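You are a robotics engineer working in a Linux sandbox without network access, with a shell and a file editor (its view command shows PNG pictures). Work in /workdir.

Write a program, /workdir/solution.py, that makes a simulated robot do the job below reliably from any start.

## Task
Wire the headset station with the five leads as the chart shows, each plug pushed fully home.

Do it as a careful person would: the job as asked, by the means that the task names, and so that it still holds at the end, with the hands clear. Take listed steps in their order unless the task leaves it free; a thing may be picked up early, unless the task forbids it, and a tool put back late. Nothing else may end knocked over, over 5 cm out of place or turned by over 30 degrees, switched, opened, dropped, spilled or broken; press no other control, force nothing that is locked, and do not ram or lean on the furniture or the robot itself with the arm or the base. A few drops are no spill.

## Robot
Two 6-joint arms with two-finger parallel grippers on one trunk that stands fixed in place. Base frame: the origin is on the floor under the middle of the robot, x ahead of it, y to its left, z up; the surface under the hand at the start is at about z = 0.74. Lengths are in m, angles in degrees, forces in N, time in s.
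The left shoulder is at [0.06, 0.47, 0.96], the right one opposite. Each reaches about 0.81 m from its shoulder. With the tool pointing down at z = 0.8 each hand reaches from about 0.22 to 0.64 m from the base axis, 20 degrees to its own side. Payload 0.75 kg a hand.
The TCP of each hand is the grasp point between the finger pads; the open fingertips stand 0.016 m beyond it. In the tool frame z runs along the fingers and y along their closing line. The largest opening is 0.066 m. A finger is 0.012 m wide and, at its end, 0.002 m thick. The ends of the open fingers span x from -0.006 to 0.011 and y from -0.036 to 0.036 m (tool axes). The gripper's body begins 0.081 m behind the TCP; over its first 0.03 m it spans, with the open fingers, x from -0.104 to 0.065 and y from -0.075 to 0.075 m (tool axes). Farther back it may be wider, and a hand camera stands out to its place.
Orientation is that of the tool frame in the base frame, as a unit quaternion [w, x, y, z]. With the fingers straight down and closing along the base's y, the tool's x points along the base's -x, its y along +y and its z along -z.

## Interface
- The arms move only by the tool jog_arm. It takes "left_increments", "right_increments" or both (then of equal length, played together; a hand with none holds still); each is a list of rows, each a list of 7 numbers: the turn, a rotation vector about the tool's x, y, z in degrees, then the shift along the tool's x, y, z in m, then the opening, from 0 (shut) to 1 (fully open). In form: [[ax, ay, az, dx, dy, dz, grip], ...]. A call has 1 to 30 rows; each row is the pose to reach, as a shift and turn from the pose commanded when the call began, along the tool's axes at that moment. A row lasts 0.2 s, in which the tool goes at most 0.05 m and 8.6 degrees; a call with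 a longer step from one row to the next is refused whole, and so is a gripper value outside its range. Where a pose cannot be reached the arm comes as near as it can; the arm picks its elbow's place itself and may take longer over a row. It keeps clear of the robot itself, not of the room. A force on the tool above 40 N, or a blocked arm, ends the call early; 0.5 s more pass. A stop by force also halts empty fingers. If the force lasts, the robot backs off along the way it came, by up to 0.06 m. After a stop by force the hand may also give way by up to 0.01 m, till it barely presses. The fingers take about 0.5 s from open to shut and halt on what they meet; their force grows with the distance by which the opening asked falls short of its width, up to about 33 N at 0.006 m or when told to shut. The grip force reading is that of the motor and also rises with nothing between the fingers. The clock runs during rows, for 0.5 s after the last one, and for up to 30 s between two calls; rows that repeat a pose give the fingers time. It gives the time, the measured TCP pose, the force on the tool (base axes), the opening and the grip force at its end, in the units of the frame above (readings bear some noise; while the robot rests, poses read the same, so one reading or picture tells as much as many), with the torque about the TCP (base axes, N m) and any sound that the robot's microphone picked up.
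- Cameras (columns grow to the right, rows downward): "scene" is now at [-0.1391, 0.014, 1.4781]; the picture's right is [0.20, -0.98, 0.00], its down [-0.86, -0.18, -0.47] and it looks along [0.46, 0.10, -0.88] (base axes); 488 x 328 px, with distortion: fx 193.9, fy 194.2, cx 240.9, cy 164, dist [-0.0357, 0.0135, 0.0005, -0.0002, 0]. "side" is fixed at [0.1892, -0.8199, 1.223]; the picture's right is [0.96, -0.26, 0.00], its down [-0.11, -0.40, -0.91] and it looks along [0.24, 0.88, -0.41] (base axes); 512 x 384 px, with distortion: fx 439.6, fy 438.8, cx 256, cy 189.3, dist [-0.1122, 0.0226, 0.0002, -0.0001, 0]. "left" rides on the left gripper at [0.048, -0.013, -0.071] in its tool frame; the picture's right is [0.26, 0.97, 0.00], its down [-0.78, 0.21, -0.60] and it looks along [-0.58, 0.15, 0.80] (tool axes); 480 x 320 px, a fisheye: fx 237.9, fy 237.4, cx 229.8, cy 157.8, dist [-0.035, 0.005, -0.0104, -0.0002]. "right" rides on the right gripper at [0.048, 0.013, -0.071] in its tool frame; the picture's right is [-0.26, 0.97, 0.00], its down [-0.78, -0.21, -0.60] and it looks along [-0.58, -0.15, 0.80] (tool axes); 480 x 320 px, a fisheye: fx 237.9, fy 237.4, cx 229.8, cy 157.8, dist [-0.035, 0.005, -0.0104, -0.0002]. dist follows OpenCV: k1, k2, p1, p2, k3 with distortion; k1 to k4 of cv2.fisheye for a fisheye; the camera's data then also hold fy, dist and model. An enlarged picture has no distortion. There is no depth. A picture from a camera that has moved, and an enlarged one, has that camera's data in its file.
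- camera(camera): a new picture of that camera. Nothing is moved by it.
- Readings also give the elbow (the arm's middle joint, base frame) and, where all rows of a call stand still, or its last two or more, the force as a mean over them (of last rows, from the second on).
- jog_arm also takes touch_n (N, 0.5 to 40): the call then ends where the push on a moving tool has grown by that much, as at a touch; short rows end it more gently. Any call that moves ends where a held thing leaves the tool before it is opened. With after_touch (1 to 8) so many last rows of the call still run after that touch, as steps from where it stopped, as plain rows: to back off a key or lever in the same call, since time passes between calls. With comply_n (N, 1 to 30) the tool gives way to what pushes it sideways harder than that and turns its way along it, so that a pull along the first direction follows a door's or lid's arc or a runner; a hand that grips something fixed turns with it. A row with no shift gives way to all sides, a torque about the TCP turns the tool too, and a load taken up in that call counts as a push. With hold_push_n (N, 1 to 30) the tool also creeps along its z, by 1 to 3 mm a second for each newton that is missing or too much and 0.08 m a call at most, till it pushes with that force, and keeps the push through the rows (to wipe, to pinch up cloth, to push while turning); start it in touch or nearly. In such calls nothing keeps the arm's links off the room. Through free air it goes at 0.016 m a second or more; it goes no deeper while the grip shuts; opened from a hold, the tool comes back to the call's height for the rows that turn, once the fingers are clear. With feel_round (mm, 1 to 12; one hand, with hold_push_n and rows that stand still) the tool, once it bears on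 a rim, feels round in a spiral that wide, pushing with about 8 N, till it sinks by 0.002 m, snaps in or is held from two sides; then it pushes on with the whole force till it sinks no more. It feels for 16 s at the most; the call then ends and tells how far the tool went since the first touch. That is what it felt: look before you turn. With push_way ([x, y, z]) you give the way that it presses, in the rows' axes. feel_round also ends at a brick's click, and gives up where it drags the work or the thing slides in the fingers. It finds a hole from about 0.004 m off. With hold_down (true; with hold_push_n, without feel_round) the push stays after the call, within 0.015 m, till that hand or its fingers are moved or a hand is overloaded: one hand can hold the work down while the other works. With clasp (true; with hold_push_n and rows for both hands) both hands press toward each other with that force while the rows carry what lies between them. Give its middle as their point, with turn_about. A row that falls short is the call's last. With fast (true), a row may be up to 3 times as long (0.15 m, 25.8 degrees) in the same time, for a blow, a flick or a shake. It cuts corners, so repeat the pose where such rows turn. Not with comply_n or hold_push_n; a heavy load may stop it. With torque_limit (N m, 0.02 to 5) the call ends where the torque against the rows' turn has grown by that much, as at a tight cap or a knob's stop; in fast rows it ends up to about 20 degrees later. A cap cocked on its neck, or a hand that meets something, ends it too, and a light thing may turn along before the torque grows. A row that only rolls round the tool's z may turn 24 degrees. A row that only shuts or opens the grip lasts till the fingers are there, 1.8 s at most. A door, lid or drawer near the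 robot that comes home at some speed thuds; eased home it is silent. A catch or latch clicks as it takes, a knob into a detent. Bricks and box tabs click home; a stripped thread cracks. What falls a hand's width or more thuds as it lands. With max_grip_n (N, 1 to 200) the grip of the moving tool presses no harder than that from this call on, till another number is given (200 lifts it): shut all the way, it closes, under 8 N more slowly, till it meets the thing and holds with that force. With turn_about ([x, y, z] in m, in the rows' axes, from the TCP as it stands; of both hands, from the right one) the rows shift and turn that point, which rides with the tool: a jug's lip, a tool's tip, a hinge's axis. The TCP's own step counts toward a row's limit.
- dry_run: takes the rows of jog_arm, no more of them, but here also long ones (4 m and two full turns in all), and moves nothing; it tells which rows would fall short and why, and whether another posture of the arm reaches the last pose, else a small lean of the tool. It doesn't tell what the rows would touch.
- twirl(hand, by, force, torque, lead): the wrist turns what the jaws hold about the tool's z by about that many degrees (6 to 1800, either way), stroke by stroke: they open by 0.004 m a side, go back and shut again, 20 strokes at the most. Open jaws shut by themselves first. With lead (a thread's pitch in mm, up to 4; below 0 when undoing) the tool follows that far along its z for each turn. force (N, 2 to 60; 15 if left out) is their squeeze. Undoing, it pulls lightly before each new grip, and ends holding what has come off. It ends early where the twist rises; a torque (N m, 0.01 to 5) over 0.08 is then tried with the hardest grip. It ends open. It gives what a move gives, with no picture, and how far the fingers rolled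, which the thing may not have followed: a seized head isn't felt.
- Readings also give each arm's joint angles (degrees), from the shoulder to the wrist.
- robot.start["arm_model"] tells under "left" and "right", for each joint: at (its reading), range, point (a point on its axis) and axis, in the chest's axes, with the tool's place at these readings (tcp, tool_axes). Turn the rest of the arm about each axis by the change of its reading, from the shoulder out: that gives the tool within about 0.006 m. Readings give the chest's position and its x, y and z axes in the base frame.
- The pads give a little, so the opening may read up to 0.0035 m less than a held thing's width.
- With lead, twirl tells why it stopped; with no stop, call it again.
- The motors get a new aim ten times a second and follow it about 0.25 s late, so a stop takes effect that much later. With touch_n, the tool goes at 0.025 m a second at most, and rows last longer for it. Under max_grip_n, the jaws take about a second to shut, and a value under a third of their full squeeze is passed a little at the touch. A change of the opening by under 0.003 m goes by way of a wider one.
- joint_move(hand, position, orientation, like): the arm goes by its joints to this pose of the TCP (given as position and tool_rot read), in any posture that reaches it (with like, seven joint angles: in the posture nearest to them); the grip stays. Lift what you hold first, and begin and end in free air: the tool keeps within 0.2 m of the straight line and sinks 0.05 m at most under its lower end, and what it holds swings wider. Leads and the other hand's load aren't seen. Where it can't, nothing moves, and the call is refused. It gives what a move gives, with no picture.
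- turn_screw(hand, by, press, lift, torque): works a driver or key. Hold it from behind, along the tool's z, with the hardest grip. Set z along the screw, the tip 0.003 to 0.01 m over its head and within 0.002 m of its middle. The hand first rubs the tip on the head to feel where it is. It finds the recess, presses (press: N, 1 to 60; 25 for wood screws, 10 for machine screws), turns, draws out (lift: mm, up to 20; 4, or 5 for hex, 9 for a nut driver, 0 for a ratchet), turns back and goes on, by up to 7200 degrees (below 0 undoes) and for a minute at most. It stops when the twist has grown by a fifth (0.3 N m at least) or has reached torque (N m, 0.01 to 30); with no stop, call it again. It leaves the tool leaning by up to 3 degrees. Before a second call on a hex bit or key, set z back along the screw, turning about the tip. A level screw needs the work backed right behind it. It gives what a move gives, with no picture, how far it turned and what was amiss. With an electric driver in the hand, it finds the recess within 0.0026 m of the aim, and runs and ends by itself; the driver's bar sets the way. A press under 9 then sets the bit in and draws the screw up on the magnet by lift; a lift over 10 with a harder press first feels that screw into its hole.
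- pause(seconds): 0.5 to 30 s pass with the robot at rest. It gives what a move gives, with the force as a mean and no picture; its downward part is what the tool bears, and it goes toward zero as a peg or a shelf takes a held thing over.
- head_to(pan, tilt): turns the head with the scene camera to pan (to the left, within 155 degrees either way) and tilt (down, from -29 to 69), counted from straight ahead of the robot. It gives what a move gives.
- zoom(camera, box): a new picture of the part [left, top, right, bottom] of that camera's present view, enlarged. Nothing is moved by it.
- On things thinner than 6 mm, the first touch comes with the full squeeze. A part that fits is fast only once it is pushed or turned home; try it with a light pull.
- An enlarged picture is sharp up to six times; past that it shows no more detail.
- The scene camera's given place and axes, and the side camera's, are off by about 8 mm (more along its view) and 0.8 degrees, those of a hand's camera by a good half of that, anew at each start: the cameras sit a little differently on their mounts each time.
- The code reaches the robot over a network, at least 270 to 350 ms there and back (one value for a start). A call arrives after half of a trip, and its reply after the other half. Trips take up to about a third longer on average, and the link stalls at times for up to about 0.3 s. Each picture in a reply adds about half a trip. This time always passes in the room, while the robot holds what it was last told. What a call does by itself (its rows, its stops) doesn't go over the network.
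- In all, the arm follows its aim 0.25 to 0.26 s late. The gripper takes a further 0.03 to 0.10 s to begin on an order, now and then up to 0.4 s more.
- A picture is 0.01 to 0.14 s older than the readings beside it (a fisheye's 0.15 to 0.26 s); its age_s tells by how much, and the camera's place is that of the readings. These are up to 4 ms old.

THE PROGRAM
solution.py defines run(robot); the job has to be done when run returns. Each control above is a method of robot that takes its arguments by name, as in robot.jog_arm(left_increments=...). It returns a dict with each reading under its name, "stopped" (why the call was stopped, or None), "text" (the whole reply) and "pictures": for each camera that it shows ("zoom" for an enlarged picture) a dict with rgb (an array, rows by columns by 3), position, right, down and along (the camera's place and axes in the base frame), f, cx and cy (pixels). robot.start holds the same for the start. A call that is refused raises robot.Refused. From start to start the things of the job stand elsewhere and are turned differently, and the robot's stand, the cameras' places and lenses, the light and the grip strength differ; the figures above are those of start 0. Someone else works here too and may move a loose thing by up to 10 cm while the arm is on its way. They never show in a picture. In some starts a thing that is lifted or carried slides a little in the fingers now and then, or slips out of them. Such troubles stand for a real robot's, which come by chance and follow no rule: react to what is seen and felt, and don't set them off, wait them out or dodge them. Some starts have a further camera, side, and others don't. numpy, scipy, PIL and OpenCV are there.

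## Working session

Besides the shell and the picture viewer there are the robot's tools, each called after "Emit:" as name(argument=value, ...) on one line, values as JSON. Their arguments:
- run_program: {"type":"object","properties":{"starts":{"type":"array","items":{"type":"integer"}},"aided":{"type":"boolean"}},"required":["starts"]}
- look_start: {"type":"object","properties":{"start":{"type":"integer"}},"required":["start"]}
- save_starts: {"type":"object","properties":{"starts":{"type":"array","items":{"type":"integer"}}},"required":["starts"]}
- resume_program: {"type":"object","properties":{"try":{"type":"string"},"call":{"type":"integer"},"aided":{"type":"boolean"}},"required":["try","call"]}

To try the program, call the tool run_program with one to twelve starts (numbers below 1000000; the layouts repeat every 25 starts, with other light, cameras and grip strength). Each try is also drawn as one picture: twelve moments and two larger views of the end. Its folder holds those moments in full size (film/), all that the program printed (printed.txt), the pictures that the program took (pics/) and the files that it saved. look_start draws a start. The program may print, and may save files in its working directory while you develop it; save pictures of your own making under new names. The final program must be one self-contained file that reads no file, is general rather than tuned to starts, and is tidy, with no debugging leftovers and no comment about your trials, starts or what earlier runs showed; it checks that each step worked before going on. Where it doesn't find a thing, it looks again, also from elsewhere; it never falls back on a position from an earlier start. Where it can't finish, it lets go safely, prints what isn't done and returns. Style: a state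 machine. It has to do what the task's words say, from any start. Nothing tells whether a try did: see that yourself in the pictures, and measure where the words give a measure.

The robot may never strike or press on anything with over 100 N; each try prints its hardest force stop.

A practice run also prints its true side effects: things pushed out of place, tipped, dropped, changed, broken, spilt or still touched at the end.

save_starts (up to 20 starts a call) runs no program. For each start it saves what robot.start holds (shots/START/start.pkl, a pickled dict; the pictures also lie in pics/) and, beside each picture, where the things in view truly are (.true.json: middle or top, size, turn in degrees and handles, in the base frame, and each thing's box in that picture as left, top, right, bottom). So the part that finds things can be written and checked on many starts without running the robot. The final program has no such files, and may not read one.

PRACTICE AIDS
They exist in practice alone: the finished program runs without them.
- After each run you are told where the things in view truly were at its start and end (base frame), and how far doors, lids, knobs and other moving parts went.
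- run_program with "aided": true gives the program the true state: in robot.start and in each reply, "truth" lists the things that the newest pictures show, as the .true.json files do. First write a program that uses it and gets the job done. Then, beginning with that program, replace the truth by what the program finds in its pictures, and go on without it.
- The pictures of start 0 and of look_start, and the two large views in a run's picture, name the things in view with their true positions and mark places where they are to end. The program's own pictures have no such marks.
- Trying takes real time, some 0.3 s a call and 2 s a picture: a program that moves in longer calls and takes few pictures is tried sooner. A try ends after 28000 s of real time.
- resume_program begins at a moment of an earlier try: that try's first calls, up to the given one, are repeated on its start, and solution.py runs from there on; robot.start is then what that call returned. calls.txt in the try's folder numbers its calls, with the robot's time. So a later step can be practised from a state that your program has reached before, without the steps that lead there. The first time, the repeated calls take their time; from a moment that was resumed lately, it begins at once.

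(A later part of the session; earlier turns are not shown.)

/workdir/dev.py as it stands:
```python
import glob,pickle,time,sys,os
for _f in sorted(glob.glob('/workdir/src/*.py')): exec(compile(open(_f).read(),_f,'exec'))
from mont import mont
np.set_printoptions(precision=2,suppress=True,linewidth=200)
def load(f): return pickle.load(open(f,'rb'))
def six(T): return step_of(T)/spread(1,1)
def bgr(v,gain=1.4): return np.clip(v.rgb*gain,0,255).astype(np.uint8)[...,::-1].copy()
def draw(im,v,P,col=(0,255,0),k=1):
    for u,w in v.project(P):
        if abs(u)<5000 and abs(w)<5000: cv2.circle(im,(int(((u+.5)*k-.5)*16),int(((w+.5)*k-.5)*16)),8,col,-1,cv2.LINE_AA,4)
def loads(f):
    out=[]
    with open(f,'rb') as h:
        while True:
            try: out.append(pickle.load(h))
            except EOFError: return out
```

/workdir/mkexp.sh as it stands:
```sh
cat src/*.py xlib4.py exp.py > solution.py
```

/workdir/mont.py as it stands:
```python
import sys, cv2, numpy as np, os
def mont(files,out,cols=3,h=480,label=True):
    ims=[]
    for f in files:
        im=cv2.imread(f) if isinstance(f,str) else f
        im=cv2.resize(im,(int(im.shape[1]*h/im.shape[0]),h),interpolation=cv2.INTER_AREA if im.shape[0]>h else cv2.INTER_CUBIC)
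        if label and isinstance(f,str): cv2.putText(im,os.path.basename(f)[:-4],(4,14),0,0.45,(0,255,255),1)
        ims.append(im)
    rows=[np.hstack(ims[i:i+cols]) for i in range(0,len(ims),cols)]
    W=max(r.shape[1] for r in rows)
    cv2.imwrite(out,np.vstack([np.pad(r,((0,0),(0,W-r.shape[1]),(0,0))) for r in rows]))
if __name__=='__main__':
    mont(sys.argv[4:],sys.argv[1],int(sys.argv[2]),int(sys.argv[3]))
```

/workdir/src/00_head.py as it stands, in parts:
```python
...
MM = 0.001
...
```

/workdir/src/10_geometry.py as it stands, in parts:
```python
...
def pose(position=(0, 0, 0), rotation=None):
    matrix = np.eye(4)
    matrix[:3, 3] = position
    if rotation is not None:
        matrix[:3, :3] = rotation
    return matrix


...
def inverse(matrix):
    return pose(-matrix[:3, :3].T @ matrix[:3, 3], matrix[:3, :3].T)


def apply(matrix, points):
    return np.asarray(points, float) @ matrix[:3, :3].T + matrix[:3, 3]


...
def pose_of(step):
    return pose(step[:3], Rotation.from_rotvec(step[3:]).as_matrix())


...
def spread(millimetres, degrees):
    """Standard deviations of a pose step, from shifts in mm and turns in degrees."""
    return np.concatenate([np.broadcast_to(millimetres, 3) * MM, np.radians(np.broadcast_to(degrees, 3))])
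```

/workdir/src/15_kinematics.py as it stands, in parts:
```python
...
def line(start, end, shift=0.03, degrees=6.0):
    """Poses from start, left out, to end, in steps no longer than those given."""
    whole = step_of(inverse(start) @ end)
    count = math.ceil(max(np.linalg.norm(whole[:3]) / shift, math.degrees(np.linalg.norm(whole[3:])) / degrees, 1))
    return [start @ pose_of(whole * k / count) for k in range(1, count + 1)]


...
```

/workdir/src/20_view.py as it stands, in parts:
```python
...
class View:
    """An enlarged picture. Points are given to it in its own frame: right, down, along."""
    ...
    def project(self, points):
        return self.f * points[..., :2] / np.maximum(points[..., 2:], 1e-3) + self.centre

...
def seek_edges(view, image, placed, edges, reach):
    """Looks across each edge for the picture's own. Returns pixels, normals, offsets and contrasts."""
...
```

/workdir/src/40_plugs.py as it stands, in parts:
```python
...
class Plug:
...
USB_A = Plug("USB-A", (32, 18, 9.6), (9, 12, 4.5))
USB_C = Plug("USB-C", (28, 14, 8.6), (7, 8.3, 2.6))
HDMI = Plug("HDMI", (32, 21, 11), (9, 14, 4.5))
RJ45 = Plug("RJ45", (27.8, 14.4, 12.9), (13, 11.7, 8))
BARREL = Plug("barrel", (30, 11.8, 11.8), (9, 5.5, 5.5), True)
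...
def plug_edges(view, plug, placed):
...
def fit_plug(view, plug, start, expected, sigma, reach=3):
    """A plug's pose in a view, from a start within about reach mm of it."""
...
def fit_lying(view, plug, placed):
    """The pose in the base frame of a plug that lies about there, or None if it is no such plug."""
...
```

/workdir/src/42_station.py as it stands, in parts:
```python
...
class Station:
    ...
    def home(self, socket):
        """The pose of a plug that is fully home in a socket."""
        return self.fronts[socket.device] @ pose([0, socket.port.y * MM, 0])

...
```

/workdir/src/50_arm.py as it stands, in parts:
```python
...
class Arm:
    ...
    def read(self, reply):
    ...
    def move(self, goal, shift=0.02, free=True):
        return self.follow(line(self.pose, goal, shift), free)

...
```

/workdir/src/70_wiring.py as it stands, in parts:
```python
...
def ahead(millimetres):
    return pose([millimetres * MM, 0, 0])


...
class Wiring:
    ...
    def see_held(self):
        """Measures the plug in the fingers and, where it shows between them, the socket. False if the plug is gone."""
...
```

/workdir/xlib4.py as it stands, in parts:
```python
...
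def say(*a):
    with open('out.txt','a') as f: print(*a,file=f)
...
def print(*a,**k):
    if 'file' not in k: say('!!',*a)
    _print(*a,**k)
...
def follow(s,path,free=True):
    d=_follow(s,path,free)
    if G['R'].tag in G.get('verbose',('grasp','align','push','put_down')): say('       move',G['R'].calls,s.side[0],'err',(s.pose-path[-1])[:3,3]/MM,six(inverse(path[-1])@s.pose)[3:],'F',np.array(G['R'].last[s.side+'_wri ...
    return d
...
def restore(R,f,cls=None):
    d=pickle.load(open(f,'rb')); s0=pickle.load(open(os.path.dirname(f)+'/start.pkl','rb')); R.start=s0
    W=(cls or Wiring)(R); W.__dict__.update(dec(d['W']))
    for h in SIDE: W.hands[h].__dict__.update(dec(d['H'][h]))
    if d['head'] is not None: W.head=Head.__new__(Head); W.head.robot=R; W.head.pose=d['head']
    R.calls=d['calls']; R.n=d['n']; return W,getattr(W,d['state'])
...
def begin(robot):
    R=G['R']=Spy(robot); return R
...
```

```bash
cd /workdir; cut -c1-150 runs/019_start0/out.txt | awk '/dq/{printf " %s\n",$0;next}{printf "%s",$0} /--|pause/{print ""}' | sed 's/  */ /g; s/w 6[0-9.]*//'
```

```text
 move 3 l err [-0. 0.2 -2.2] [ 0.1 0.2 -0.1] F [ 7. -12.2 -2.1] -- left [0.525, -0.016, 0.8] 42 [ 59. 59.5 52.8 -45.6 53. 82.7]
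 move 4 l err [-0.5 -0.4 2.9] [0.3 0.2 0. ] F [-5.2 8.8 0.7]  dq [0.03, 0.46, -0.26, -0.41, 0.07, 0.37]
 move 5 l err [-5.1 -1.4 0.2] [-0.1 0.8 0.5] F [-10.1 9. -0.2]  dq [-0.35, 0.27, -0.14, -0.84, -0.68, 0.81]
 move 6 l err [-0. 0.4 -4.1] [-0.1 0.3 0.1] F [ 4.5 -4. -1.7]  dq [0.07, -0.43, 0.18, -0.2, 0.11, 0.17]
 move 7 l err [-5. -1.5 -1.3] [0. 0.8 0.4] F [-0.8 -2.5 0.3]  dq [-0.3, 0.22, -0.34, -0.85, -0.31, 0.61]
 move 8 l err [-1.2 0.9 -4.2] [-0. 0.4 0.2] F [-6.6 10.2 -2.6]  dq [0.03, -0.12, -0.43, -0.21, 0.29, 0.07]
 after pause [-1. 0.2 -2.6]
 move 10 l err [-4.8 -0.3 -0.7] [-0.4 1. 0.8] F [-18.4 22. 1.2]  dq [-0.26, 0.13, 0.05, -1.04, -0.92, 1.31]
 after pause [-4.8 -0.5 -0.7]
 move 12 l err [-1.1 0.4 -6.1] [-0.2 0.5 0.2] F [ 0.5 -0.1 -3.3]  dq [-0.0, -0.6, 0.21, -0.32, 0.02, 0.17]
 move 13 l err [-5.1 -0.6 -2.2] [-0.3 0.8 0.6] F [-12.6 13.7 0.7]  dq [-0.32, 0.07, -0.19, -0.76, -0.62, 0.71]
 move 14 l err [-1.6 -0.1 -5.1] [0.1 0.3 0.3] F [ 7.6 -12.4 -2.7]  dq [-0.07, -0.29, -0.31, -0.0, 0.4, -0.13]
 move 15 l err [-5.1 -1.1 -2. ] [-0.2 0.8 0.6] F [-0.3 -7.1 2.9]  dq [-0.33, 0.08, -0.2, -0.76, -0.54, 0.71]
 move 16 l err [-0.9 -0.9 0.4] [0.1 0.1 0.2] F [-0.2 0.1 -1.2] -- left [0.52, 0.1, 0.8] 21 [ 46.8 43.2 77.1 -20.8 46.9 59.2]
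 move 17 l err [-0.9 0.6 -0.2] [-0. 0.1 -0.1] F [-5.2 5.4 -2. ]  dq [0.01, 0.13, -0.26, -0.1, 0.04, -0.02]
 move 18 l err [-0.7 0.7 0.1] [-0.1 0.2 0.2] F [-0.3 -0.5 -0.3]  dq [0.0, 0.06, -0.07, -0.07, -0.22, 0.2]
 move 19 l err [ 0.3 -0.2 -3.4] [-0. 0.2 -0.2] F [ 5.8 -6.2 -2.1]  dq [0.06, -0.51, 0.33, -0.19, 0.01, -0.02]
 move 20 l err [ 0.3 -0.6 -0.5] [ 0.1 0.1 -0.2] F [ 9.9 -8.4 -0.7]  dq [0.04, -0.16, 0.23, -0.26, -0.01, -0.0]
 move 21 l err [ 0.3 0.4 -3.1] [-0.1 0. -0.1] F [ 3.9 -2.2 -3.1]  dq [0.04, -0.33, -0.01, 0.11, 0.27, -0.22]
 after pause [ 0.1 0.3 -2.8]
 move 23 l err [-1.4 -0.3 0.8] [-0. 0.3 0.1] F [-9.2 7.9 -0.8]  dq [-0.07, 0.12, 0.01, -0.26, -0.33, 0.2]
 after pause [-0.7 -0.8 1.9]
 move 25 l err [ 0.5 1. -2.3] [-0.1 0.2 -0.2] F [ 1.1 0.5 -1.3]  dq [0.15, -0.28, 0.11, -0.19, 0.02, -0.02]
 move 26 l err [-0.6 0.8 -0. ] [-0.2 0.2 -0.1] F [-3.8 4.2 -0.4]  dq [0.01, 0.02, 0.02, -0.07, -0.32, -0.0]
 move 27 l err [-0.6 0.8 -4. ] [-0.1 0.2 -0. ] F [ 5.9 -5.6 -2.5]  dq [0.04, -0.33, -0.18, 0.0, 0.31, -0.12]
 move 28 l err [-0.1 -1. -0.9] [0.2 0.1 0. ] F [ 9.2 -9. -0.7]  dq [0.0, -0.14, 0.11, -0.27, 0.17, 0.2]
 move 29 l err [ 1. -0.3 -0.8] [-0. 0.2 0.2] F [ 3. -1.3 0.3]  move 30 r err [0.6 0.5 0.9] [-0.3 -0. 0.1] F [ 6.8 10. -1.1] w 65.9-- right [0.525, 0.016, 0.8] 42 [ 59. 59.3 52.8 -45.7 52.9 82.7]
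 move 31 r err [-0.2 -0.9 0.6] [-0.2 0.2 0.3] F [ 3.9 6.6 -0.8]  dq [0.1, 0.46, -0.74, -0.12, 0.4, -0.33]
 move 32 r err [-2.5 -0.3 -0.7] [ 0. 0.6 -0.1] F [-3.5 -3.3 -0.1]  dq [-0.06, 0.3, -0.46, -0.64, -0.13, 0.31]
 move 33 r err [-0.6 0. -4. ] [-0. 0.3 -0. ] F [ 9.8 16.7 -3.3]  dq [0.02, -0.35, 0.05, -0.21, 0.2, -0.03]
 move 34 r err [-2.3 -0. -1.5] [ 0.1 0.7 -0.1] F [ -8.2 -12.3 -0.6]  dq [-0.07, 0.0, 0.01, -0.75, -0.36, 0.51]
 move 35 r err [-0.9 -0.6 -6. ] [0. 0.3 0.1] F [10.7 16.7 -3.4]  dq [0.03, -0.43, -0.18, -0.12, 0.35, -0.33]
 after pause [-1.2 -1. -6.2]
 move 37 r err [-2.5 0.9 -1.8] [ 0.1 0.6 -0.2] F [0.2 2.8 0.7]  dq [-0.16, -0.28, 0.45, -0.64, -0.52, 0.51]
 after pause [-2.5 0.9 -1.8]
 move 39 r err [-1.4 0.3 -4.5] [-0. 0.3 0. ] F [-1.3 -2.5 -3. ]  dq [-0.07, -0.36, -0.05, -0.11, 0.2, -0.23]
 move 40 r err [-2.5 0.5 -1.5] [ 0.2 0.5 -0.2] F [-5.4 -6.1 -0.9]  dq [-0.16, -0.19, 0.32, -0.54, -0.55, 0.41]
 move 41 r err [-2. 0. -6.6] [ 0.1 0.5 -0.4] F [ 2.9 4.9 -4.3]  dq [-0.07, -0.55, 0.02, -0.32, 0.16, 0.27]
 move 42 r err [-2.2 0. -1.7] [0. 0.8 0. ] F [-6.8 -8.5 -1.3]  dq [-0.02, 0.04, -0.08, -0.84, -0.21, 0.41]
 move 43 r err [-1.6 -0.4 -0.6] [ 0.1 0.2 -0.4] F [-3. -2.5 0.2] -- right [0.52, -0.1, 0.8] 21 [ 46.8 43.2 77.3 -20.8 47. 59. ]
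 move 44 r err [-0.4 0.2 0.2] [ 0. 0.2 -0.1] F [-1.7 -0.5 -1.5]  dq [0.01, -0.05, 0.21, -0.3, -0.29, 0.38]
 move 45 r err [0.1 0.6 0.1] [-0.1 0.2 -0.2] F [ 6.9 6.8 -0.5]  dq [0.04, -0.13, 0.33, -0.36, -0.22, 0.5]
 move 46 r err [-0.1 -0.1 -2.9] [0.1 0.3 0. ] F [ 2. 2.2 -2.2]  dq [0.04, -0.41, 0.25, -0.19, -0.07, 0.08]
 move 47 r err [ 0.4 0.7 -0.1] [-0.1 0.1 -0.2] F [ 3.3 2. -1.5]  dq [0.03, -0.16, 0.33, -0.26, -0.12, 0.4]
 move 48 r err [ 0.3 -0.4 -2.5] [0.2 0.1 0.1] F [ 7.6 8.4 -2.4]  dq [0.02, -0.37, 0.22, 0.1, -0.07, -0.22]
 after pause [-0. -0.4 -2.6]
 move 50 r err [-1.2 -0.1 -1.1] [ 0.2 0.2 -0.1] F [ 0.7 2.3 -0.5]  dq [-0.07, -0.09, 0.01, -0.07, -0.22, 0.1]
 after pause [-1. 0. -0.8]
 move 52 r err [ 0. 0. -2.6] [ 0.1 0.2 -0. ] F [ 6. 8.3 -1.8]  dq [0.02, -0.38, 0.24, -0.1, -0.06, 0.08]
 move 53 r err [ 0.3 0.6 -0. ] [-0.1 0.1 -0.1] F [ 8.2 6.8 -0.7]  dq [0.03, -0.16, 0.35, -0.26, -0.2, 0.3]
 move 54 r err [ 0.3 -0.3 -3.1] [0. 0.2 0.1] F [ 6.6 6.8 -1.8]  dq [0.08, -0.38, 0.13, -0.11, 0.14, -0.02]
 move 55 r err [-0.1 0.4 0.2] [-0. 0. 0.] F [ 5.6 4.4 -0.1]  dq [-0.02, -0.04, 0.14, -0.07, -0.11, -0.0]
 move 56 r err [-0.9 0.5 -0.6] [-0.1 0.3 -0.3] F [-1.5 1.1 -2.2] 
```

```bash
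cd /workdir; cat > exp.py <<'EOF'
def run(robot):
    R=begin(robot); W,state=restore(R,'/workdir/runs/016_start3/s/176.pkl'); R.tag='x'
    hand=W.hand; plug=W.socket.plug; home=W.station.home(W.socket); held=W.held.copy()
    rng=np.random.default_rng(1)
    def at(d,off): return home@pose([(d-plug.tip[0])*MM,off[0]*MM,off[1]*MM])@inverse(held)
    def tip(): return (inverse(home)@hand.pose@held@ahead(plug.tip[0]))[:3,3]/MM
    for k in range(45):
        off=rng.uniform(-3,3,2)
        hand.move(ahead(-14)@hand.pose,0.004,False)
        if k%9==0:
            hand.move(at(-22,(0,0)),0.004); W.see_held(); W.held=held.copy()
        hand.follow(line(hand.pose,at(-12,off),0.004)+line(at(-12,off),at(-1.5,off),0.003)); a=tip()
        hand.move(at(4.5,off),0.002,False); b=tip()
        hand.move(at(7,off),0.002,False); c=tip()
        say('T',off,a,b,c)
EOF
sh mkexp.sh
```

```text
(no output)
```

Emit:
resume_program(try="016_start3", call=176, aided=true)

```text
start 3: the program ran to its end; ended at 847 s after 190 calls; force stops 0; side effects: st black lead b is still touched; picture: runs/020_start3/film.png
truly, at the start (base frame, m): white lead middle [0.266, 0.097, 0.743]; white plug middle [0.356, 0.147, 0.744], turned -75.0 degrees; white plug middle [0.372, 0.101, 0.745], turned -75.0 degrees; red lead middle [0.295, -0.215, 0.743]; red plug middle [0.387, -0.164, 0.746], turned -74.0 degrees; red plug middle [0.4, -0.21, 0.746], turned -74.0 degrees; black lead middle [0.344, 0.247, 0.743]; black plug middle [0.454, 0.202, 0.745], turned -124.0 degrees; black plug middle [0.427, 0.162, 0.745], turned -124.0 degrees; blue lead middle [0.358, 0.359, 0.743]; blue plug middle [0.463, 0.347, 0.745], turned -110.0 degrees; blue plug middle [0.447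, 0.302, 0.745], turned -110.0 degrees; yellow lead middle [0.306, 0.036, 0.745]; yellow plug middle [0.408, 0.01, 0.746], turned -118.0 degrees; yellow plug middle [0.385, -0.033, 0.746], turned -118.0 degrees; wiring chart middle [0.728, 0.001, 0.873], turned -82.0 degrees
truly, at the end (base frame, m): white lead middle [0.271, 0.089, 0.743]; white plug middle [0.367, 0.122, 0.744], turned -80.0 degrees; white plug middle [0.372, 0.101, 0.745], turned -72.0 degrees; red lead middle [0.295, -0.215, 0.743]; red plug middle [0.387, -0.164, 0.746], turned -74.0 degrees; red plug middle [0.4, -0.21, 0.746], turned -74.0 degrees; black lead middle [0.346, 0.088, 0.755]; black plug middle [0.444, 0.028, 0.748], turned -122.0 degrees; black plug middle [0.46, 0.087, 0.767], turned -90.0 degrees; blue lead middle [0.358, 0.359, 0.743]; blue plug middle [0.463, 0.347, 0.745], turned -110.0 degrees; blue plug middle [0.447, 0.302, 0.745], turned -110.0 degrees; yellow lead middle [0.374, -0.221, 0.756]; yellow plug middle [0.473, -0.162, 0.768], turned -90.0 degrees; yellow plug middle [0.473, -0.28, 0.768], turned -90.0 degrees; wiring chart middle [0.728, 0.001, 0.873], turned -82.0 degrees
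```

```bash
cd /workdir; grep -v face runs/020_start3/out.txt | cut -c1-130 | sed 's/  */ /g'; cat > tmp/cap.py <<'EOF'
import re,sys,numpy as np,cv2
im=np.full((560,560,3),255,np.uint8)
for k in range(-4,5): cv2.line(im,(280+k*60,0),(280+k*60,560),(220,220,220) if k else (0,0,0)); cv2.line(im,(0,280+k*60),(560,280+k*60),(220,220,220) if k else (0,0,0))
for l in open(sys.argv[1]+'/out.txt'):
    if l.startswith('T'):
        off,a,b,c=[np.array(x.split(),float) for x in re.findall(r'\[(.*?)\]',l)]
        P=lambda p:(int(280+60*p[1]),int(280-60*p[2]))
        col=(0,160,0) if c[0]>3.3 else (0,0,255)
        cv2.circle(im,P(a),5,col,-1); cv2.polylines(im,[np.array([P(a),P(b),P(c)])],False,col,1,cv2.LINE_AA)
cv2.imwrite('tmp/m.png',im)
EOF
python3 tmp/cap.py runs/020_start3
```

```text
 held 59 HDMI 0.86 149 d [-0.2 0. 0.1 0.1 0.2 0.1] sg [0.2 0.1 0.2 0.6 0.4 0.3] OK
T [0.1 2.7] [-1.4 1.7 2.5] [ 2. -0.2 0.4] [ 3. -0.3 0.6]
T [-2.1 2.7] [-0.2 -2.2 4.6] [ 1.1 -2.9 0.7] [ 1.4 -2.9 -0.3]
T [-1.1 -0.5] [-2.1 -1.4 -2.1] [ 1.2 -2.9 -1.3] [ 1.4 -2.9 -1.5]
T [ 2. -0.5] [-1.3 1.4 -0.4] [2.2 0.6 0.1] [ 3.4 -0. 0.2]
T [ 0.3 -2.8] [-1.9 0.7 -1.6] [ 1.1 -0.5 -5. ] [ 1.2 -1.6 -5.3]
T [1.5 0.2] [-1.3 2.7 -1.1] [2. 0.2 0.3] [3.1 0. 0.4]
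T [-1. 1.7] [-2.7 -2.6 1.6] [ 1.3 -2.7 0.9] [ 1.4 -2.8 0.6]
T [-1.2 -0.3] [-0.6 -2. 0.4] [ 1.3 -2. -0.3] [ 1.4 -2.8 -1.1]
T [-2.2 -0.6] [-2.2 -2.6 1.7] [ 1.7 -1.1 -2.2] [ 1.9 -1.2 -2.6]
 held 60 HDMI 0.90 151 d [-0.2 0. -0.2 0.3 1.6 -0. ] sg [0.2 0.1 0.2 0.5 0.4 0.3] OK
T [-1.8 -1.4] [-2.7 -1.7 -2.6] [ 1.4 -2.1 -2.2] [ 1.4 -2.9 -3.3]
T [ 1.5 -1.3] [-1. 2.7 -1.4] [ 0.8 2.1 -3.9] [ 1. 0.7 -4.6]
T [-0.1 2.9] [-1.7 0.3 2.3] [ 1.9 -0.2 1. ] [ 3.4 -0.3 0.8]
T [2.8 1.3] [-1.2 2.7 0.5] [1.2 2.3 0.5] [3.3 0.6 1.2]
T [ 0.2 -1.3] [-2.1 0.1 -0.2] [ 1.4 -1.2 -2.6] [ 1.4 -2.2 -3.9]
T [-2. 2.8] [-1.1 -1.5 1.9] [ 1.4 -2.6 1.6] [ 1.6 -2.7 0.9]
T [ 0.1 -2.3] [-1.4 -0.1 -2.3] [ 1.3 -1.7 -3.3] [ 1.5 -2.7 -4.6]
T [0.7 1.7] [-1.2 0. 1.8] [1.9 0.3 1.2] [3.6 0.1 0.9]
T [0.7 2.5] [-2.6 -0. 1.7] [2.4 0.3 1.9] [ 3.7 -0.1 1.8]
 held 61 HDMI 0.87 130 d [-0.4 0.1 -1.5 0.4 6.3 0. ] sg [0.2 0.1 0.2 0.5 0.3 0.3] OK
T [-2.8 0.2] [-1.2 -2.4 0.9] [ 1.3 -2.6 -0.9] [ 1.9 -2.7 -1.6]
T [-0.2 -2.6] [-2.6 0.5 -3.3] [ 1.1 -1.6 -3.6] [ 1.6 -2.8 -4.7]
T [0.8 2.1] [-1.3 0.8 2.7] [ 3.6 -0.3 1.7] [ 3.6 -0.2 1.9]
T [ 0.6 -1.4] [-1.3 0.5 -1.6] [ 1.4 -1.2 -2.4] [ 1.5 -2.8 -3.8]
T [2. 0.1] [-2.1 1. 0.1] [ 1.5 1.3 -0.2] [ 3.2 -0.1 0.8]
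T [0.1 1.5] [-1.6 -0.4 2.3] [ 1.9 -0.7 0.8] [ 3.1 -0.1 0.9]
T [-2.1 1.9] [-0.3 -0.7 0.8] [ 1.7 -1.3 0.8] [ 2.1 -1. 0.7]
T [1.1 1.7] [-2. -0.3 0.9] [2.6 0. 0.9] [3.5 0.1 0.9]
T [-1.9 1.8] [-1. -1.9 4.3] [ 1.3 -3. 0.2] [ 1.7 -2.8 -1.3]
 held 62 HDMI 0.89 142 d [-0.3 -0. -0.7 0.3 3.5 -0.1] sg [0.2 0.1 0.2 0.5 0.4 0.3] OK
T [-1.9 -2.5] [-1.4 -1.3 -3.4] [ 1.4 -2.8 -4.9] [ 1.7 -2.8 -6.3]
T [2.1 2.2] [-1.3 1.6 1.1] [1.7 1.1 0.9] [3.2 0.7 0.8]
T [ 2.3 -0.2] [-2.4 2.4 -0.5] [2.1 1. 0.2] [ 3.6 0.1 -0. ]
T [-1.4 -3. ] [-1.6 -1.4 -1.2] [ 1.3 -2.6 -4.8] [ 1.4 -2.8 -6.8]
T [0.9 1.3] [-1.8 0.6 -0. ] [ 2.1 0.6 -0.6] [ 2.7 0. -0.2]
T [ 2. -1.3] [-1.3 1.9 -1.3] [ 1. 1.1 -3.4] [ 1.2 0.4 -4. ]
T [-1.7 0.8] [-1.1 -2.5 1.3] [ 1.2 -2.1 -0.1] [ 1.4 -2.6 -1. ]
T [1.8 2.8] [-2.2 2.2 1.4] [1.1 1.5 1.9] [3.5 0.8 0.3]
T [-2.1 -0.1] [-1.8 -2.7 0.8] [ 1.3 -4.1 -1. ] [ 1.4 -5. -2.7]
 held 63 HDMI 0.90 151 d [-0.3 -0. -0.4 0.3 1.9 -0.2] sg [0.2 0.1 0.2 0.5 0.4 0.3] OK
T [ 2.4 -0.5] [-1.6 3.3 -1.9] [ 2.5 0.7 -0.3] [ 3.5 0.5 -0.3]
T [ 0.5 -2.9] [-1.9 -0.5 -1.5] [ 1.2 -0.2 -4. ] [ 1.4 -2.2 -5.2]
T [1. 2.5] [-2.4 2.4 2.3] [2.2 0.3 0.9] [2.8 0. 0.7]
T [2. 2.3] [-1.1 1.5 1.3] [2.4 0.5 1.6] [ 3.6 -0.3 1.6]
T [ 1. -1.5] [-0.7 1.4 -0.3] [ 1.4 -1.7 -3. ] [ 1.6 -2. -3.8]
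T [ 1.6 -1.7] [-0.8 1.4 -1.6] [ 1.5 0.6 -2.2] [ 1.6 -1.3 -4.1]
T [ 2. -2.6] [-3.1 2. -2.7] [ 1.4 0. -4.2] [ 1.6 -2.1 -5.1]
T [ 2. -2.] [-0.2 1.6 -0.6] [ 0.9 0.8 -4.5] [ 1.7 -0.9 -5.6]
T [-0.7 -1.1] [-1.7 -2. -2.5] [ 1.4 -2.8 -2. ] [ 1.5 -3. -2.2]
```

View /workdir/tmp/m.png

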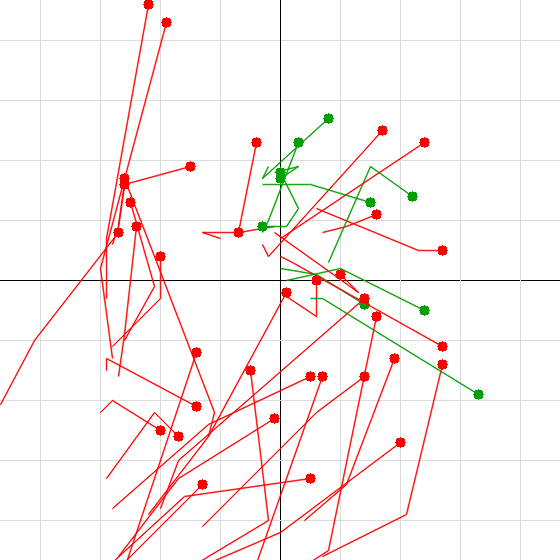

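```bash
cd /workdir
V=runs/016_start0/v; python3 mont.py tmp/m.png 3 480 $V/040*_o.jpg $V/041*_o.jpg $V/042*_o.jpg $V/043*_o.jpg $V/046*_o.jpg $V/063*_o.jpg
```

```text
(no output)
```

View /workdir/tmp/m.png

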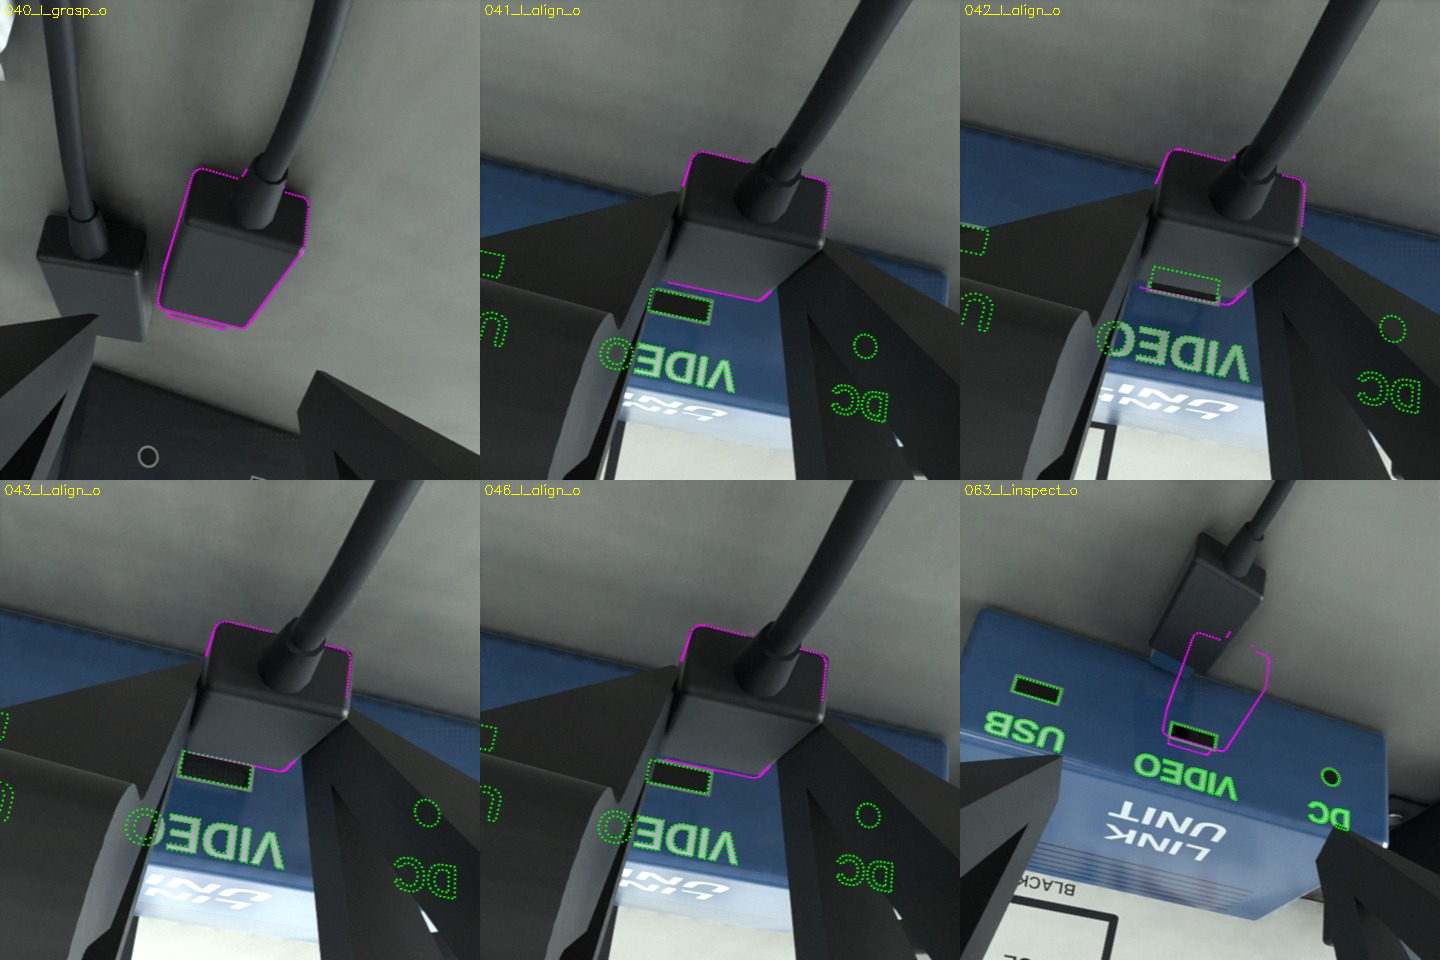

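```bash
cd /workdir; cat >> dev.py <<'EOF'
PLUGS={p.name:p for p in (USB_A,USB_C,HDMI,RJ45,BARREL)}
def review(pk,vars_):
    v=View.__new__(View); v.__dict__.update(vars_); v.rgb=cv2.imread(pk[:-4]+'.jpg')[...,::-1].astype(np.float32)
    v.smooth=cv2.GaussianBlur(v.rgb,(0,0),0.9); v.grey=v.smooth.mean(2); v.hidden=np.unpackbits(vars_['hidden'])[:v.height*v.width].reshape(v.height,v.width).copy(); return v
def records(pat,kind):
    for f in sorted(glob.glob(f'/workdir/runs/{pat}/v/*.pkl')):
        for name,v,args,truth in loads(f):
            if name==kind: yield f,v,args,truth
EOF
cat > tmp/cal2.py <<'EOF'
exec(open('dev.py').read())
from scipy.optimize import least_squares
name=sys.argv[1]; P0=PLUGS[name]; data=[]
for f,v,a,truth in records('016*','lying'):
    if a[0]!=name: continue
    v=review(f,v); L=fit_lying(v,P0,a[1])
    if L is None: continue
    m=apply(L,[(P0.tip[0]-9-P0.body[0])/2*MM,0,0]); t=min([t for t in truth if 'plug' in t['name']],key=lambda t:np.linalg.norm(m-t['centre']))
    seen=inverse(v.pose)@L; fit=fit_plug(v,P0,seen,seen,spread(15,[2.5,4,15]),1.5)
    if t['tilt']>=89 and fit.share>0.8 and abs(t['size'][0]*1000-P0.body[1])<1.1: data.append([f,v,fit.pose,t]); print(f[14:],'%.2f'%fit.share,fit.count,six(v.pose@fit.pose),t['size'],t['tilt'],t['centre'][2])
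def mk(p): return Plug(name,(p[0],P0.body[1],p[1]),(p[2],p[3],P0.tip[2]),P0.round)
p=np.array([P0.body[0],P0.body[2],P0.tip[0],P0.tip[1]],float)
for it in range(4):
    obs=[]
    for f,v,T,t in data:
        e=plug_edges(v,mk(p),T); px,n,off,c=seek_edges(v,v.smooth,T,e,4); ok=c>0.3*np.percentile(c,70)
        # which solid each point belongs to, for scaling
        obs.append((e.points[ok],(px+n*off[:,None])[ok],n[ok],e.weight[ok]))
    def warp(X,q):
        X=X/MM; Y=X.copy(); body=(X[:,0]<=1e-6)&(X[:,0]>=-p[0]-1e-6); tip=X[:,0]>1e-6; boot=X[:,0]<-p[0]-1e-6
        Y[body,0]-=(X[body,0]<-p[0]/2)*(q[0]-p[0]); Y[body,2]+=np.sign(X[body,2])*(q[1]-p[1])/2; Y[boot,0]-=q[0]-p[0]
        Y[tip,0]*=q[2]/p[2]; Y[tip,1]*=q[3]/p[3]; return Y*MM
    def res(x):
        out=[]
        for k,((f,v,T,t),(X,tg,n,w)) in enumerate(zip(data,obs)):
            Tk=T@pose_of(x[4+6*k:10+6*k]*spread(1,1)); out.append(((v.project(apply(Tk,warp(X,x[:4])))-tg)*n).sum(1))
            out.append((v.pose@Tk)[2,:2]*57.3*1.5)
        out.append((x[:4]-p)*0.1)
        return np.concatenate(out)
    r=least_squares(res,np.r_[p,np.zeros(6*len(data))],loss='soft_l1',f_scale=0.7)
    for k,d in enumerate(data): d[2]=d[2]@pose_of(r.x[4+6*k:10+6*k]*spread(1,1))
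    p=r.x[:4]; print(p,'rms',np.median(np.abs(r.fun)))
print(np.array([six(v.pose@T) for f,v,T,t in data])[:,2:5].T)
EOF
for n in HDMI USB-C; do python3 tmp/cal2.py $n; done; for n in USB-A RJ45; do python3 tmp/cal2.py $n | tail -5; done
```

```text
016_start0/v/039_l_sight_plug.pkl 0.94 109 [473.35 111.65 748.46   0.39  -2.77  14.  ] [0.021, 0.011, 0.05] 89 0.746
016_start0/v/068_r_grasp.pkl 0.89 185 [491.26 109.61 747.99  -0.35  -0.88  38.07] [0.021, 0.011, 0.05] 90 0.745
016_start14/v/025_l_sight_plug.pkl 0.92 104 [422.48  71.43 750.31  -0.11  -2.73 -24.33] [0.021, 0.011, 0.05] 90 0.745
016_start14/v/026_l_grasp.pkl 0.88 189 [420.42  70.43 750.54  -0.22  -3.26 -24.58] [0.021, 0.011, 0.05] 90 0.745
016_start14/v/055_l_sight_plug.pkl 0.86 98 [400.74  22.72 751.47  -0.05  -2.69 -19.31] [0.021, 0.011, 0.05] 91 0.746
016_start14/v/056_l_grasp.pkl 0.86 183 [399.71  22.85 751.23  -0.41  -4.04 -19.46] [0.021, 0.011, 0.05] 91 0.746
016_start3/v/031_l_sight_plug.pkl 0.94 100 [473.77 188.37 745.66   0.56  -2.07 -37.6 ] [0.021, 0.011, 0.05] 90 0.745
016_start3/v/032_l_grasp.pkl 0.95 225 [471.76 190.05 746.61   0.21  -2.21 -37.52] [0.021, 0.011, 0.05] 90 0.745
016_start3/v/052_l_sight_plug.pkl 0.94 96 [433.3  157.08 743.87   2.03  -2.71  14.28] [0.021, 0.011, 0.05] 90 0.745
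016_start3/v/053_l_grasp.pkl 0.82 183 [431.59 157.05 745.42   0.47  -4.26  14.51] [0.021, 0.011, 0.05] 90 0.745
016_start3/v/075_r_sight_plug.pkl 0.94 107 [363.46  44.61 745.91  -0.32   0.04 -23.4 ] [0.021, 0.011, 0.05] 90 0.746
016_start3/v/076_r_grasp.pkl 0.91 196 [363.4   43.85 745.22  -1.54  -1.41 -23.54] [0.021, 0.011, 0.05] 90 0.746
016_start6/v/031_l_sight_plug.pkl 0.96 103 [478.87 218.02 746.75   0.68  -1.12 -19.02] [0.021, 0.011, 0.05] 90 0.745
016_start6/v/032_l_grasp.pkl 0.93 210 [476.99 218.48 747.32   0.13  -2.46 -19.41] [0.021, 0.011, 0.05] 90 0.745
016_start6/v/042_l_sight_plug.pkl 0.80 83 [495.88 187.37 740.92   0.11  -0.89  45.24] [0.021, 0.011, 0.05] 90 0.745
[32.44 11.01  8.45 14.12] rms 0.20451258902230365
[32.44 11.13  8.39 14.15] rms 0.18845002047724427
[32.44 11.16  8.36 14.16] rms 0.18939417679549136
[32.43 11.23  8.34 14.16] rms 0.19515904344552965
[[747.74 747.55 749.56 750.05 750.78 750.86 744.43 746.21 743.2  744.82 744.59 744.21 745.58 746.59 743.21]
 [  0.21  -0.92   0.78   0.66   0.65  -0.18   0.7    0.32   1.91   0.68  -0.07  -0.83   0.26   0.39   1.67]
 [ -1.54  -0.49   0.45  -2.06  -0.63  -3.43  -0.3   -2.45  -0.71  -1.4   -0.2    0.74  -0.22  -0.74  -3.81]]
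016_start0/v/078_l_sight_plug.pkl 0.97 85 [434.71   2.96 744.16   0.73  -0.67  19.84] [0.014, 0.009, 0.044] 90 0.744
016_start0/v/079_l_grasp.pkl 0.92 143 [432.99   2.34 746.08   1.53  -2.62  19.14] [0.014, 0.009, 0.044] 90 0.744
016_start3/v/108_l_sight_plug.pkl 0.93 74 [396.13 110.83 740.99  -0.15  -1.43 -84.77] [0.014, 0.009, 0.044] 90 0.744
016_start3/v/109_l_grasp.pkl 0.91 157 [392.34 113.37 743.32  -2.    -3.67 -84.87] [0.014, 0.009, 0.044] 90 0.744
016_start6/v/071_l_sight_plug.pkl 0.93 78 [443.49 111.08 740.8    0.66  -0.51  28.96] [0.014, 0.009, 0.044] 90 0.744
016_start6/v/072_l_grasp.pkl 0.82 142 [440.65 109.76 744.15   2.28  -2.1   28.54] [0.014, 0.009, 0.044] 90 0.744
[29.28  8.95  6.8   8.39] rms 0.11769082409198509
[29.35  8.98  6.81  8.46] rms 0.10771424380937555
[29.35  8.97  6.81  8.45] rms 0.10414150097004632
[29.35  8.97  6.81  8.45] rms 0.10440857415630089
[[741.75 743.58 739.04 741.65 739.23 741.86]
 [ -0.08  -0.85   0.12   0.81   0.04  -0.43]
 [ -0.05   0.04  -0.29  -1.34  -0.06   0.23]]
[32.19  9.85  8.65 12.04] rms 0.10193167667841022
[32.18  9.86  8.66 12.05] rms 0.10106773071410324
[[743.36 744.2  746.19 746.47 747.09 746.74 743.61 744.85 743.68 744.85 744.24 745.62 745.91 744.88 743.46 744.61 740.07]
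 [ -0.16   0.44   0.5    0.25   0.01  -0.09  -0.02  -0.1   -0.11  -0.14   0.27   1.19  -0.21  -0.5    0.11  -0.27   5.1 ]
 [ -0.48  -0.17  -2.97  -2.39  -2.07  -2.41   0.53   0.05   0.74   0.22  -0.39   0.08   0.28   0.81   0.17   0.36  12.74]]
[27.99 12.74 11.96 11.63] rms 0.13356059370774817
[28.   12.75 11.96 11.63] rms 0.13135970404001826
[[748.39 748.39 745.1  746.17 749.67 749.53 745.73 746.81 748.29 749.01 748.27 748.04 747.79 747.95]
 [ -0.08   0.05  -0.25   0.62   0.1    0.35  -0.16  -0.29  -0.7   -0.63  -0.39   0.06  -0.31   0.05]
 [  0.    -0.42  -0.43  -0.98   2.13   1.28   0.74   0.86  -0.58  -0.98   0.04  -0.56   0.16  -0.11]]
```

```bash
cd /workdir; sed -i 's/^USB_A = .*/USB_A = Plug("USB-A", (32.1, 18, 9.8), (9, 12, 4.5))/; s/^USB_C = .*/USB_C = Plug("USB-C", (29.2, 14, 9), (6.7, 8.3, 2.6))/; s/^HDMI = .*/HDMI = Plug("HDMI", (32.4, 21, 11.2), (8.6, 14, 4.5))/; s/^RJ45 = .*/RJ45 = Plug("RJ45", (27.9, 14.4, 12.8), (12.6, 11.7, 8))/' src/40_plugs.py
for s in 0 3 6 14; do echo == $s; grep -B9 "don't get down" runs/016_start$s/out.txt | grep -e lying -e move -e gaps -e grasp | cut -c1-135 | sed 's/  */ /g' | head -20; done
```

```text
== 0
 lying 29 HDMI 0.81 98 [472.4 111.4 748.9 -0.2 -0.5 13.9] OK true black plug d[ 6.8 -4.4 2.8] yaw -4 tilt 88
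[81 t185 r116] grasp black lead, link unit VIDEO Hold(side='left', tilt=42, back=0.55) cost 0.75 spot None lying [472.4 111.4 748.8] 14
 move 82 l err [ 0.7 0.1 -0.3] [-0.2 -0. 0.1] F [-0.1 -0.2 -1. ] w 42.9
 lying 30 HDMI 0.75 163 [471. 110.9 749.5 -0.6 0.4 14.1] OK true black plug d[ 5.5 -5. 3.6] yaw -4 tilt 88
 gaps [[1.8, 0.7], [5.0, 0.12]]
 move 84 l err [ 0.5 -0.3 0.8] [0.1 0. 0. ] F [-2.6 4.4 0. ] w 27.9
 move 85 l err [ 1.9 -3.1 7.7] [ 0.6 -0.6 -0.5] F [ 2.1 -5.3 3.7] w 27.7
 move 86 l err [ 2.4 -3.2 7.4] [ 0.8 -0.7 -0.4] F [-1. -0.1 6.6] w 27.9
 lying 138 barrel 0.99 83 [423.1 10.4 748.1 0.2 -0.6 28.6] OK true red plug d[ 4.9 -0.8 2. ] yaw -3 tilt 90
[428 t921 r690] grasp red lead, power supply DC Hold(side='left', tilt=18, back=0.55) cost 0.31 spot None lying [423.1 10.4 748. ] 29
 move 429 l err [ 1.1 -1.5 5.8] [ 0.7 -0.7 -0.1] F [ 9.2 -15.2 -1.5] w 33.8
 lying 139 barrel 0.97 148 [422.2 10.4 748.8 0.4 -1.2 28.5] OK true red plug d[ 4. -0.7 2.4] yaw -4 tilt 90
 gaps [[5.0, 0.27], [5.0, 0.0]]
 move 431 l err [ 0.7 -0.1 3.4] [ 0.3 -0.5 -0.3] F [-3.7 6.1 -2. ] w 21.9
 move 432 l err [ 0.7 -0.5 4. ] [ 0.4 -0.5 -0.1] F [-2.9 5.3 -1.1] w 21.9
 move 433 l err [ 0.6 -0.2 4.5] [ 0.2 -0.4 0. ] F [-8.5 14. 0.6] w 21.9
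 lying 142 barrel 0.98 80 [422.9 10.1 747.8 0.1 -0.4 28.6] OK true red plug d[ 4.7 -1.1 1.7] yaw -3 tilt 90
[440 t949 r704] grasp red lead, power supply DC Hold(side='left', tilt=18, back=0.55) cost 0.32 spot None lying [422.9 10.1 747.7] 29
 move 441 l err [-1.2 -0.5 1.6] [ 0.3 -0.2 -0.1] F [ 10.2 -20. -3.5] w 33.8
 lying 143 barrel 0.97 152 [422.1 10.4 748.5 0.3 -1.3 28.4] OK true red plug d[ 3.9 -0.8 2.2] yaw -4 tilt 90
== 3
 lying 87 USB-A 0.97 98 [393.5 107.5 744.7 0.4 -0.3 14. ] OK true white plug d[ 5.9 2.6 -0.4] yaw -3 tilt 90
[260 t573 r413] grasp white lead, power supply USB Hold(side='left', tilt=15, back=0.55) cost 0.04 spot None lying [393.5 107.5 744.6] 
 move 261 l err [ 0.1 1.7 -2.2] [-0.4 0.2 0.2] F [-3.2 4. -1. ] w 39.9
 lying 88 USB-A 0.93 209 [392. 107.4 745.3 -0.1 -0.8 13.6] OK true white plug d[4.5 2.7 0.1] yaw -3 tilt 90
 gaps [[5.0, 0.05], [1.8, 0.66]]
 move 263 l err [-0.2 0.7 -0.1] [-0.3 0.2 0.1] F [-2.7 2.1 0.7] w 25.0
 move 264 l err [ 1.4 -2.4 9. ] [ 0.5 -0.5 0.3] F [-2.1 1.7 12. ] w 25.2
 move 265 l err [ 2.3 -2.4 8.8] [ 0.8 -0.3 -0. ] F [-5.3 6.4 12.9] w 25.4
 lying 138 barrel 0.62 43 [373.3 -3. 717.4 -0.1 0.4 27.1] NO true red plug d[ 8.9 7.2 -28.5] yaw -7 tilt 90
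 lying 138 barrel 0.98 88 [329.1 10.7 746.1 0.3 -0.5 66.5] OK true red plug d[ 6.1 4.9 -0. ] yaw -4 tilt 90
[417 t930 r702] grasp red lead, link unit DC Hold(side='left', tilt=12, back=0.55) cost 0.27 spot None lying [329.1 10.7 746. ] 66
 move 418 l err [-0.7 0. 1.5] [0.2 0.3 0.1] F [-3. 5.3 -0.5] w 33.4
 lying 139 barrel 0.96 162 [325.5 9.9 746.7 0.6 -0.8 66.3] OK true red plug d[2.5 4.2 0.5] yaw -4 tilt 90
 gaps [[5.0, 0.13], [5.0, 0.0]]
 move 420 l err [-0.5 0.4 1.9] [ 0. -0. -0.1] F [-2.1 5.3 1.5] w 21.6
 move 421 l err [ 1.9 -1.9 7.4] [ 0.4 0.3 -0.2] F [ 1.3 -3.3 5.9] w 21.6
 move 422 l err [ 0.1 -2.5 5.2] [ 0.5 0.2 -0.2] F [-1.4 -0.9 7. ] w 21.8
== 6
 lying 38 HDMI 0.80 83 [496.2 187.6 740.5 0.3 -0.9 45.2] OK true black plug d[ 6.9 4.2 -4.7] yaw 0 tilt 90
[112 t250 r168] grasp black lead, mini computer VIDEO Hold(side='left', tilt=21, back=0.55) cost 0.37 spot [420. 0.] lying [496.2 187
 move 113 l err [ 1.8 0.6 -0.6] [-0. 0.1 -0.4] F [ 2.8 -2.7 -1.2] w 43.0
 lying 39 HDMI 0.70 162 [493.8 186.5 743. 1.5 -1.7 45.1] OK true black plug d[ 4.5 3.2 -2.6] yaw 0 tilt 90
 gaps [[5.0, 0.11], [5.0, 0.11]]
 move 115 l err [ 2.1 -0. 3. ] [ 0.1 -0. -0.3] F [ 5.5 -5.5 -0.2] w 30.8
 move 116 l err [ 0.6 -0. 4. ] [ 0.3 -0.1 -0.3] F [-0.3 0.9 0.2] w 30.8
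 move 117 l err [ 0.8 -0.1 4.1] [ 0.2 -0.2 -0. ] F [-2. 2.3 1.9] w 30.6
== 14
 lying 93 USB-A 0.92 94 [520.3 39.3 745.7 0.6 -1.2 3.2] OK true white plug d[14.3 2.4 0.3] yaw 0 tilt 90
[281 t612 r453] grasp white lead, power supply USB Hold(side='left', tilt=27, back=0.55) cost 0.13 spot None lying [520.3 39.3 745.3] 
 move 282 l err [-0.2 -2.5 9.1] [ 0.9 -0.6 -0.2] F [ 6.4 -8.2 -0.8] w 39.8
 lying 94 USB-A 0.93 183 [516.1 38.8 747. 0.4 -3.1 2.8] OK true white plug d[10.1 2. 1.1] yaw -0 tilt 90
 gaps [[5.0, 0.06], [5.0, 0.0]]
 move 284 l err [-0.1 -2.4 4.8] [ 0.5 -0.5 -0. ] F [ 10.4 -13.5 -2.7] w 27.7
 move 285 l err [ 1.1 -4.5 9.7] [ 1.2 -0.9 -0.1] F [ 5.8 -8.3 -0.1] w 27.7
 move 286 l err [ 1.1 -2.7 9.5] [ 0.8 -0.9 -0.2] F [ 3.4 -3.7 -1. ] w 27.7
 lying 97 USB-A 0.91 93 [519.2 43.7 746.8 -0.1 -1.2 6.5] OK true white plug d[14.3 2.9 1.4] yaw -0 tilt 90
[293 t640 r468] grasp white lead, power supply USB Hold(side='left', tilt=27, back=0.55) cost 0.13 spot None lying [519.2 43.7 746.4] 
 move 294 l err [-1.3 -1.4 7.1] [ 0.6 -0.5 0.1] F [-6.9 7.6 -1.6] w 39.8
 lying 98 USB-A 0.94 182 [515.6 43.3 747.2 -0.2 -3.2 6.2] OK true white plug d[10.7 2.6 1.3] yaw -1 tilt 90
 gaps [[5.0, 0.06], [5.0, 0.0]]
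 move 296 l err [ 0.8 -4.3 10. ] [ 1.1 -0.5 -0.3] F [-7. 9.2 0.5] w 27.7
 move 297 l err [ 1.8 -4.1 12.2] [ 1.2 -0.6 -0.4] F [ 4.9 -8.9 -0.1] w 27.7
 move 298 l err [ 1.9 -2.5 8.6] [ 0.9 -0.6 -0.5] F [ 8. -11.2 -1.4] w 27.7
```

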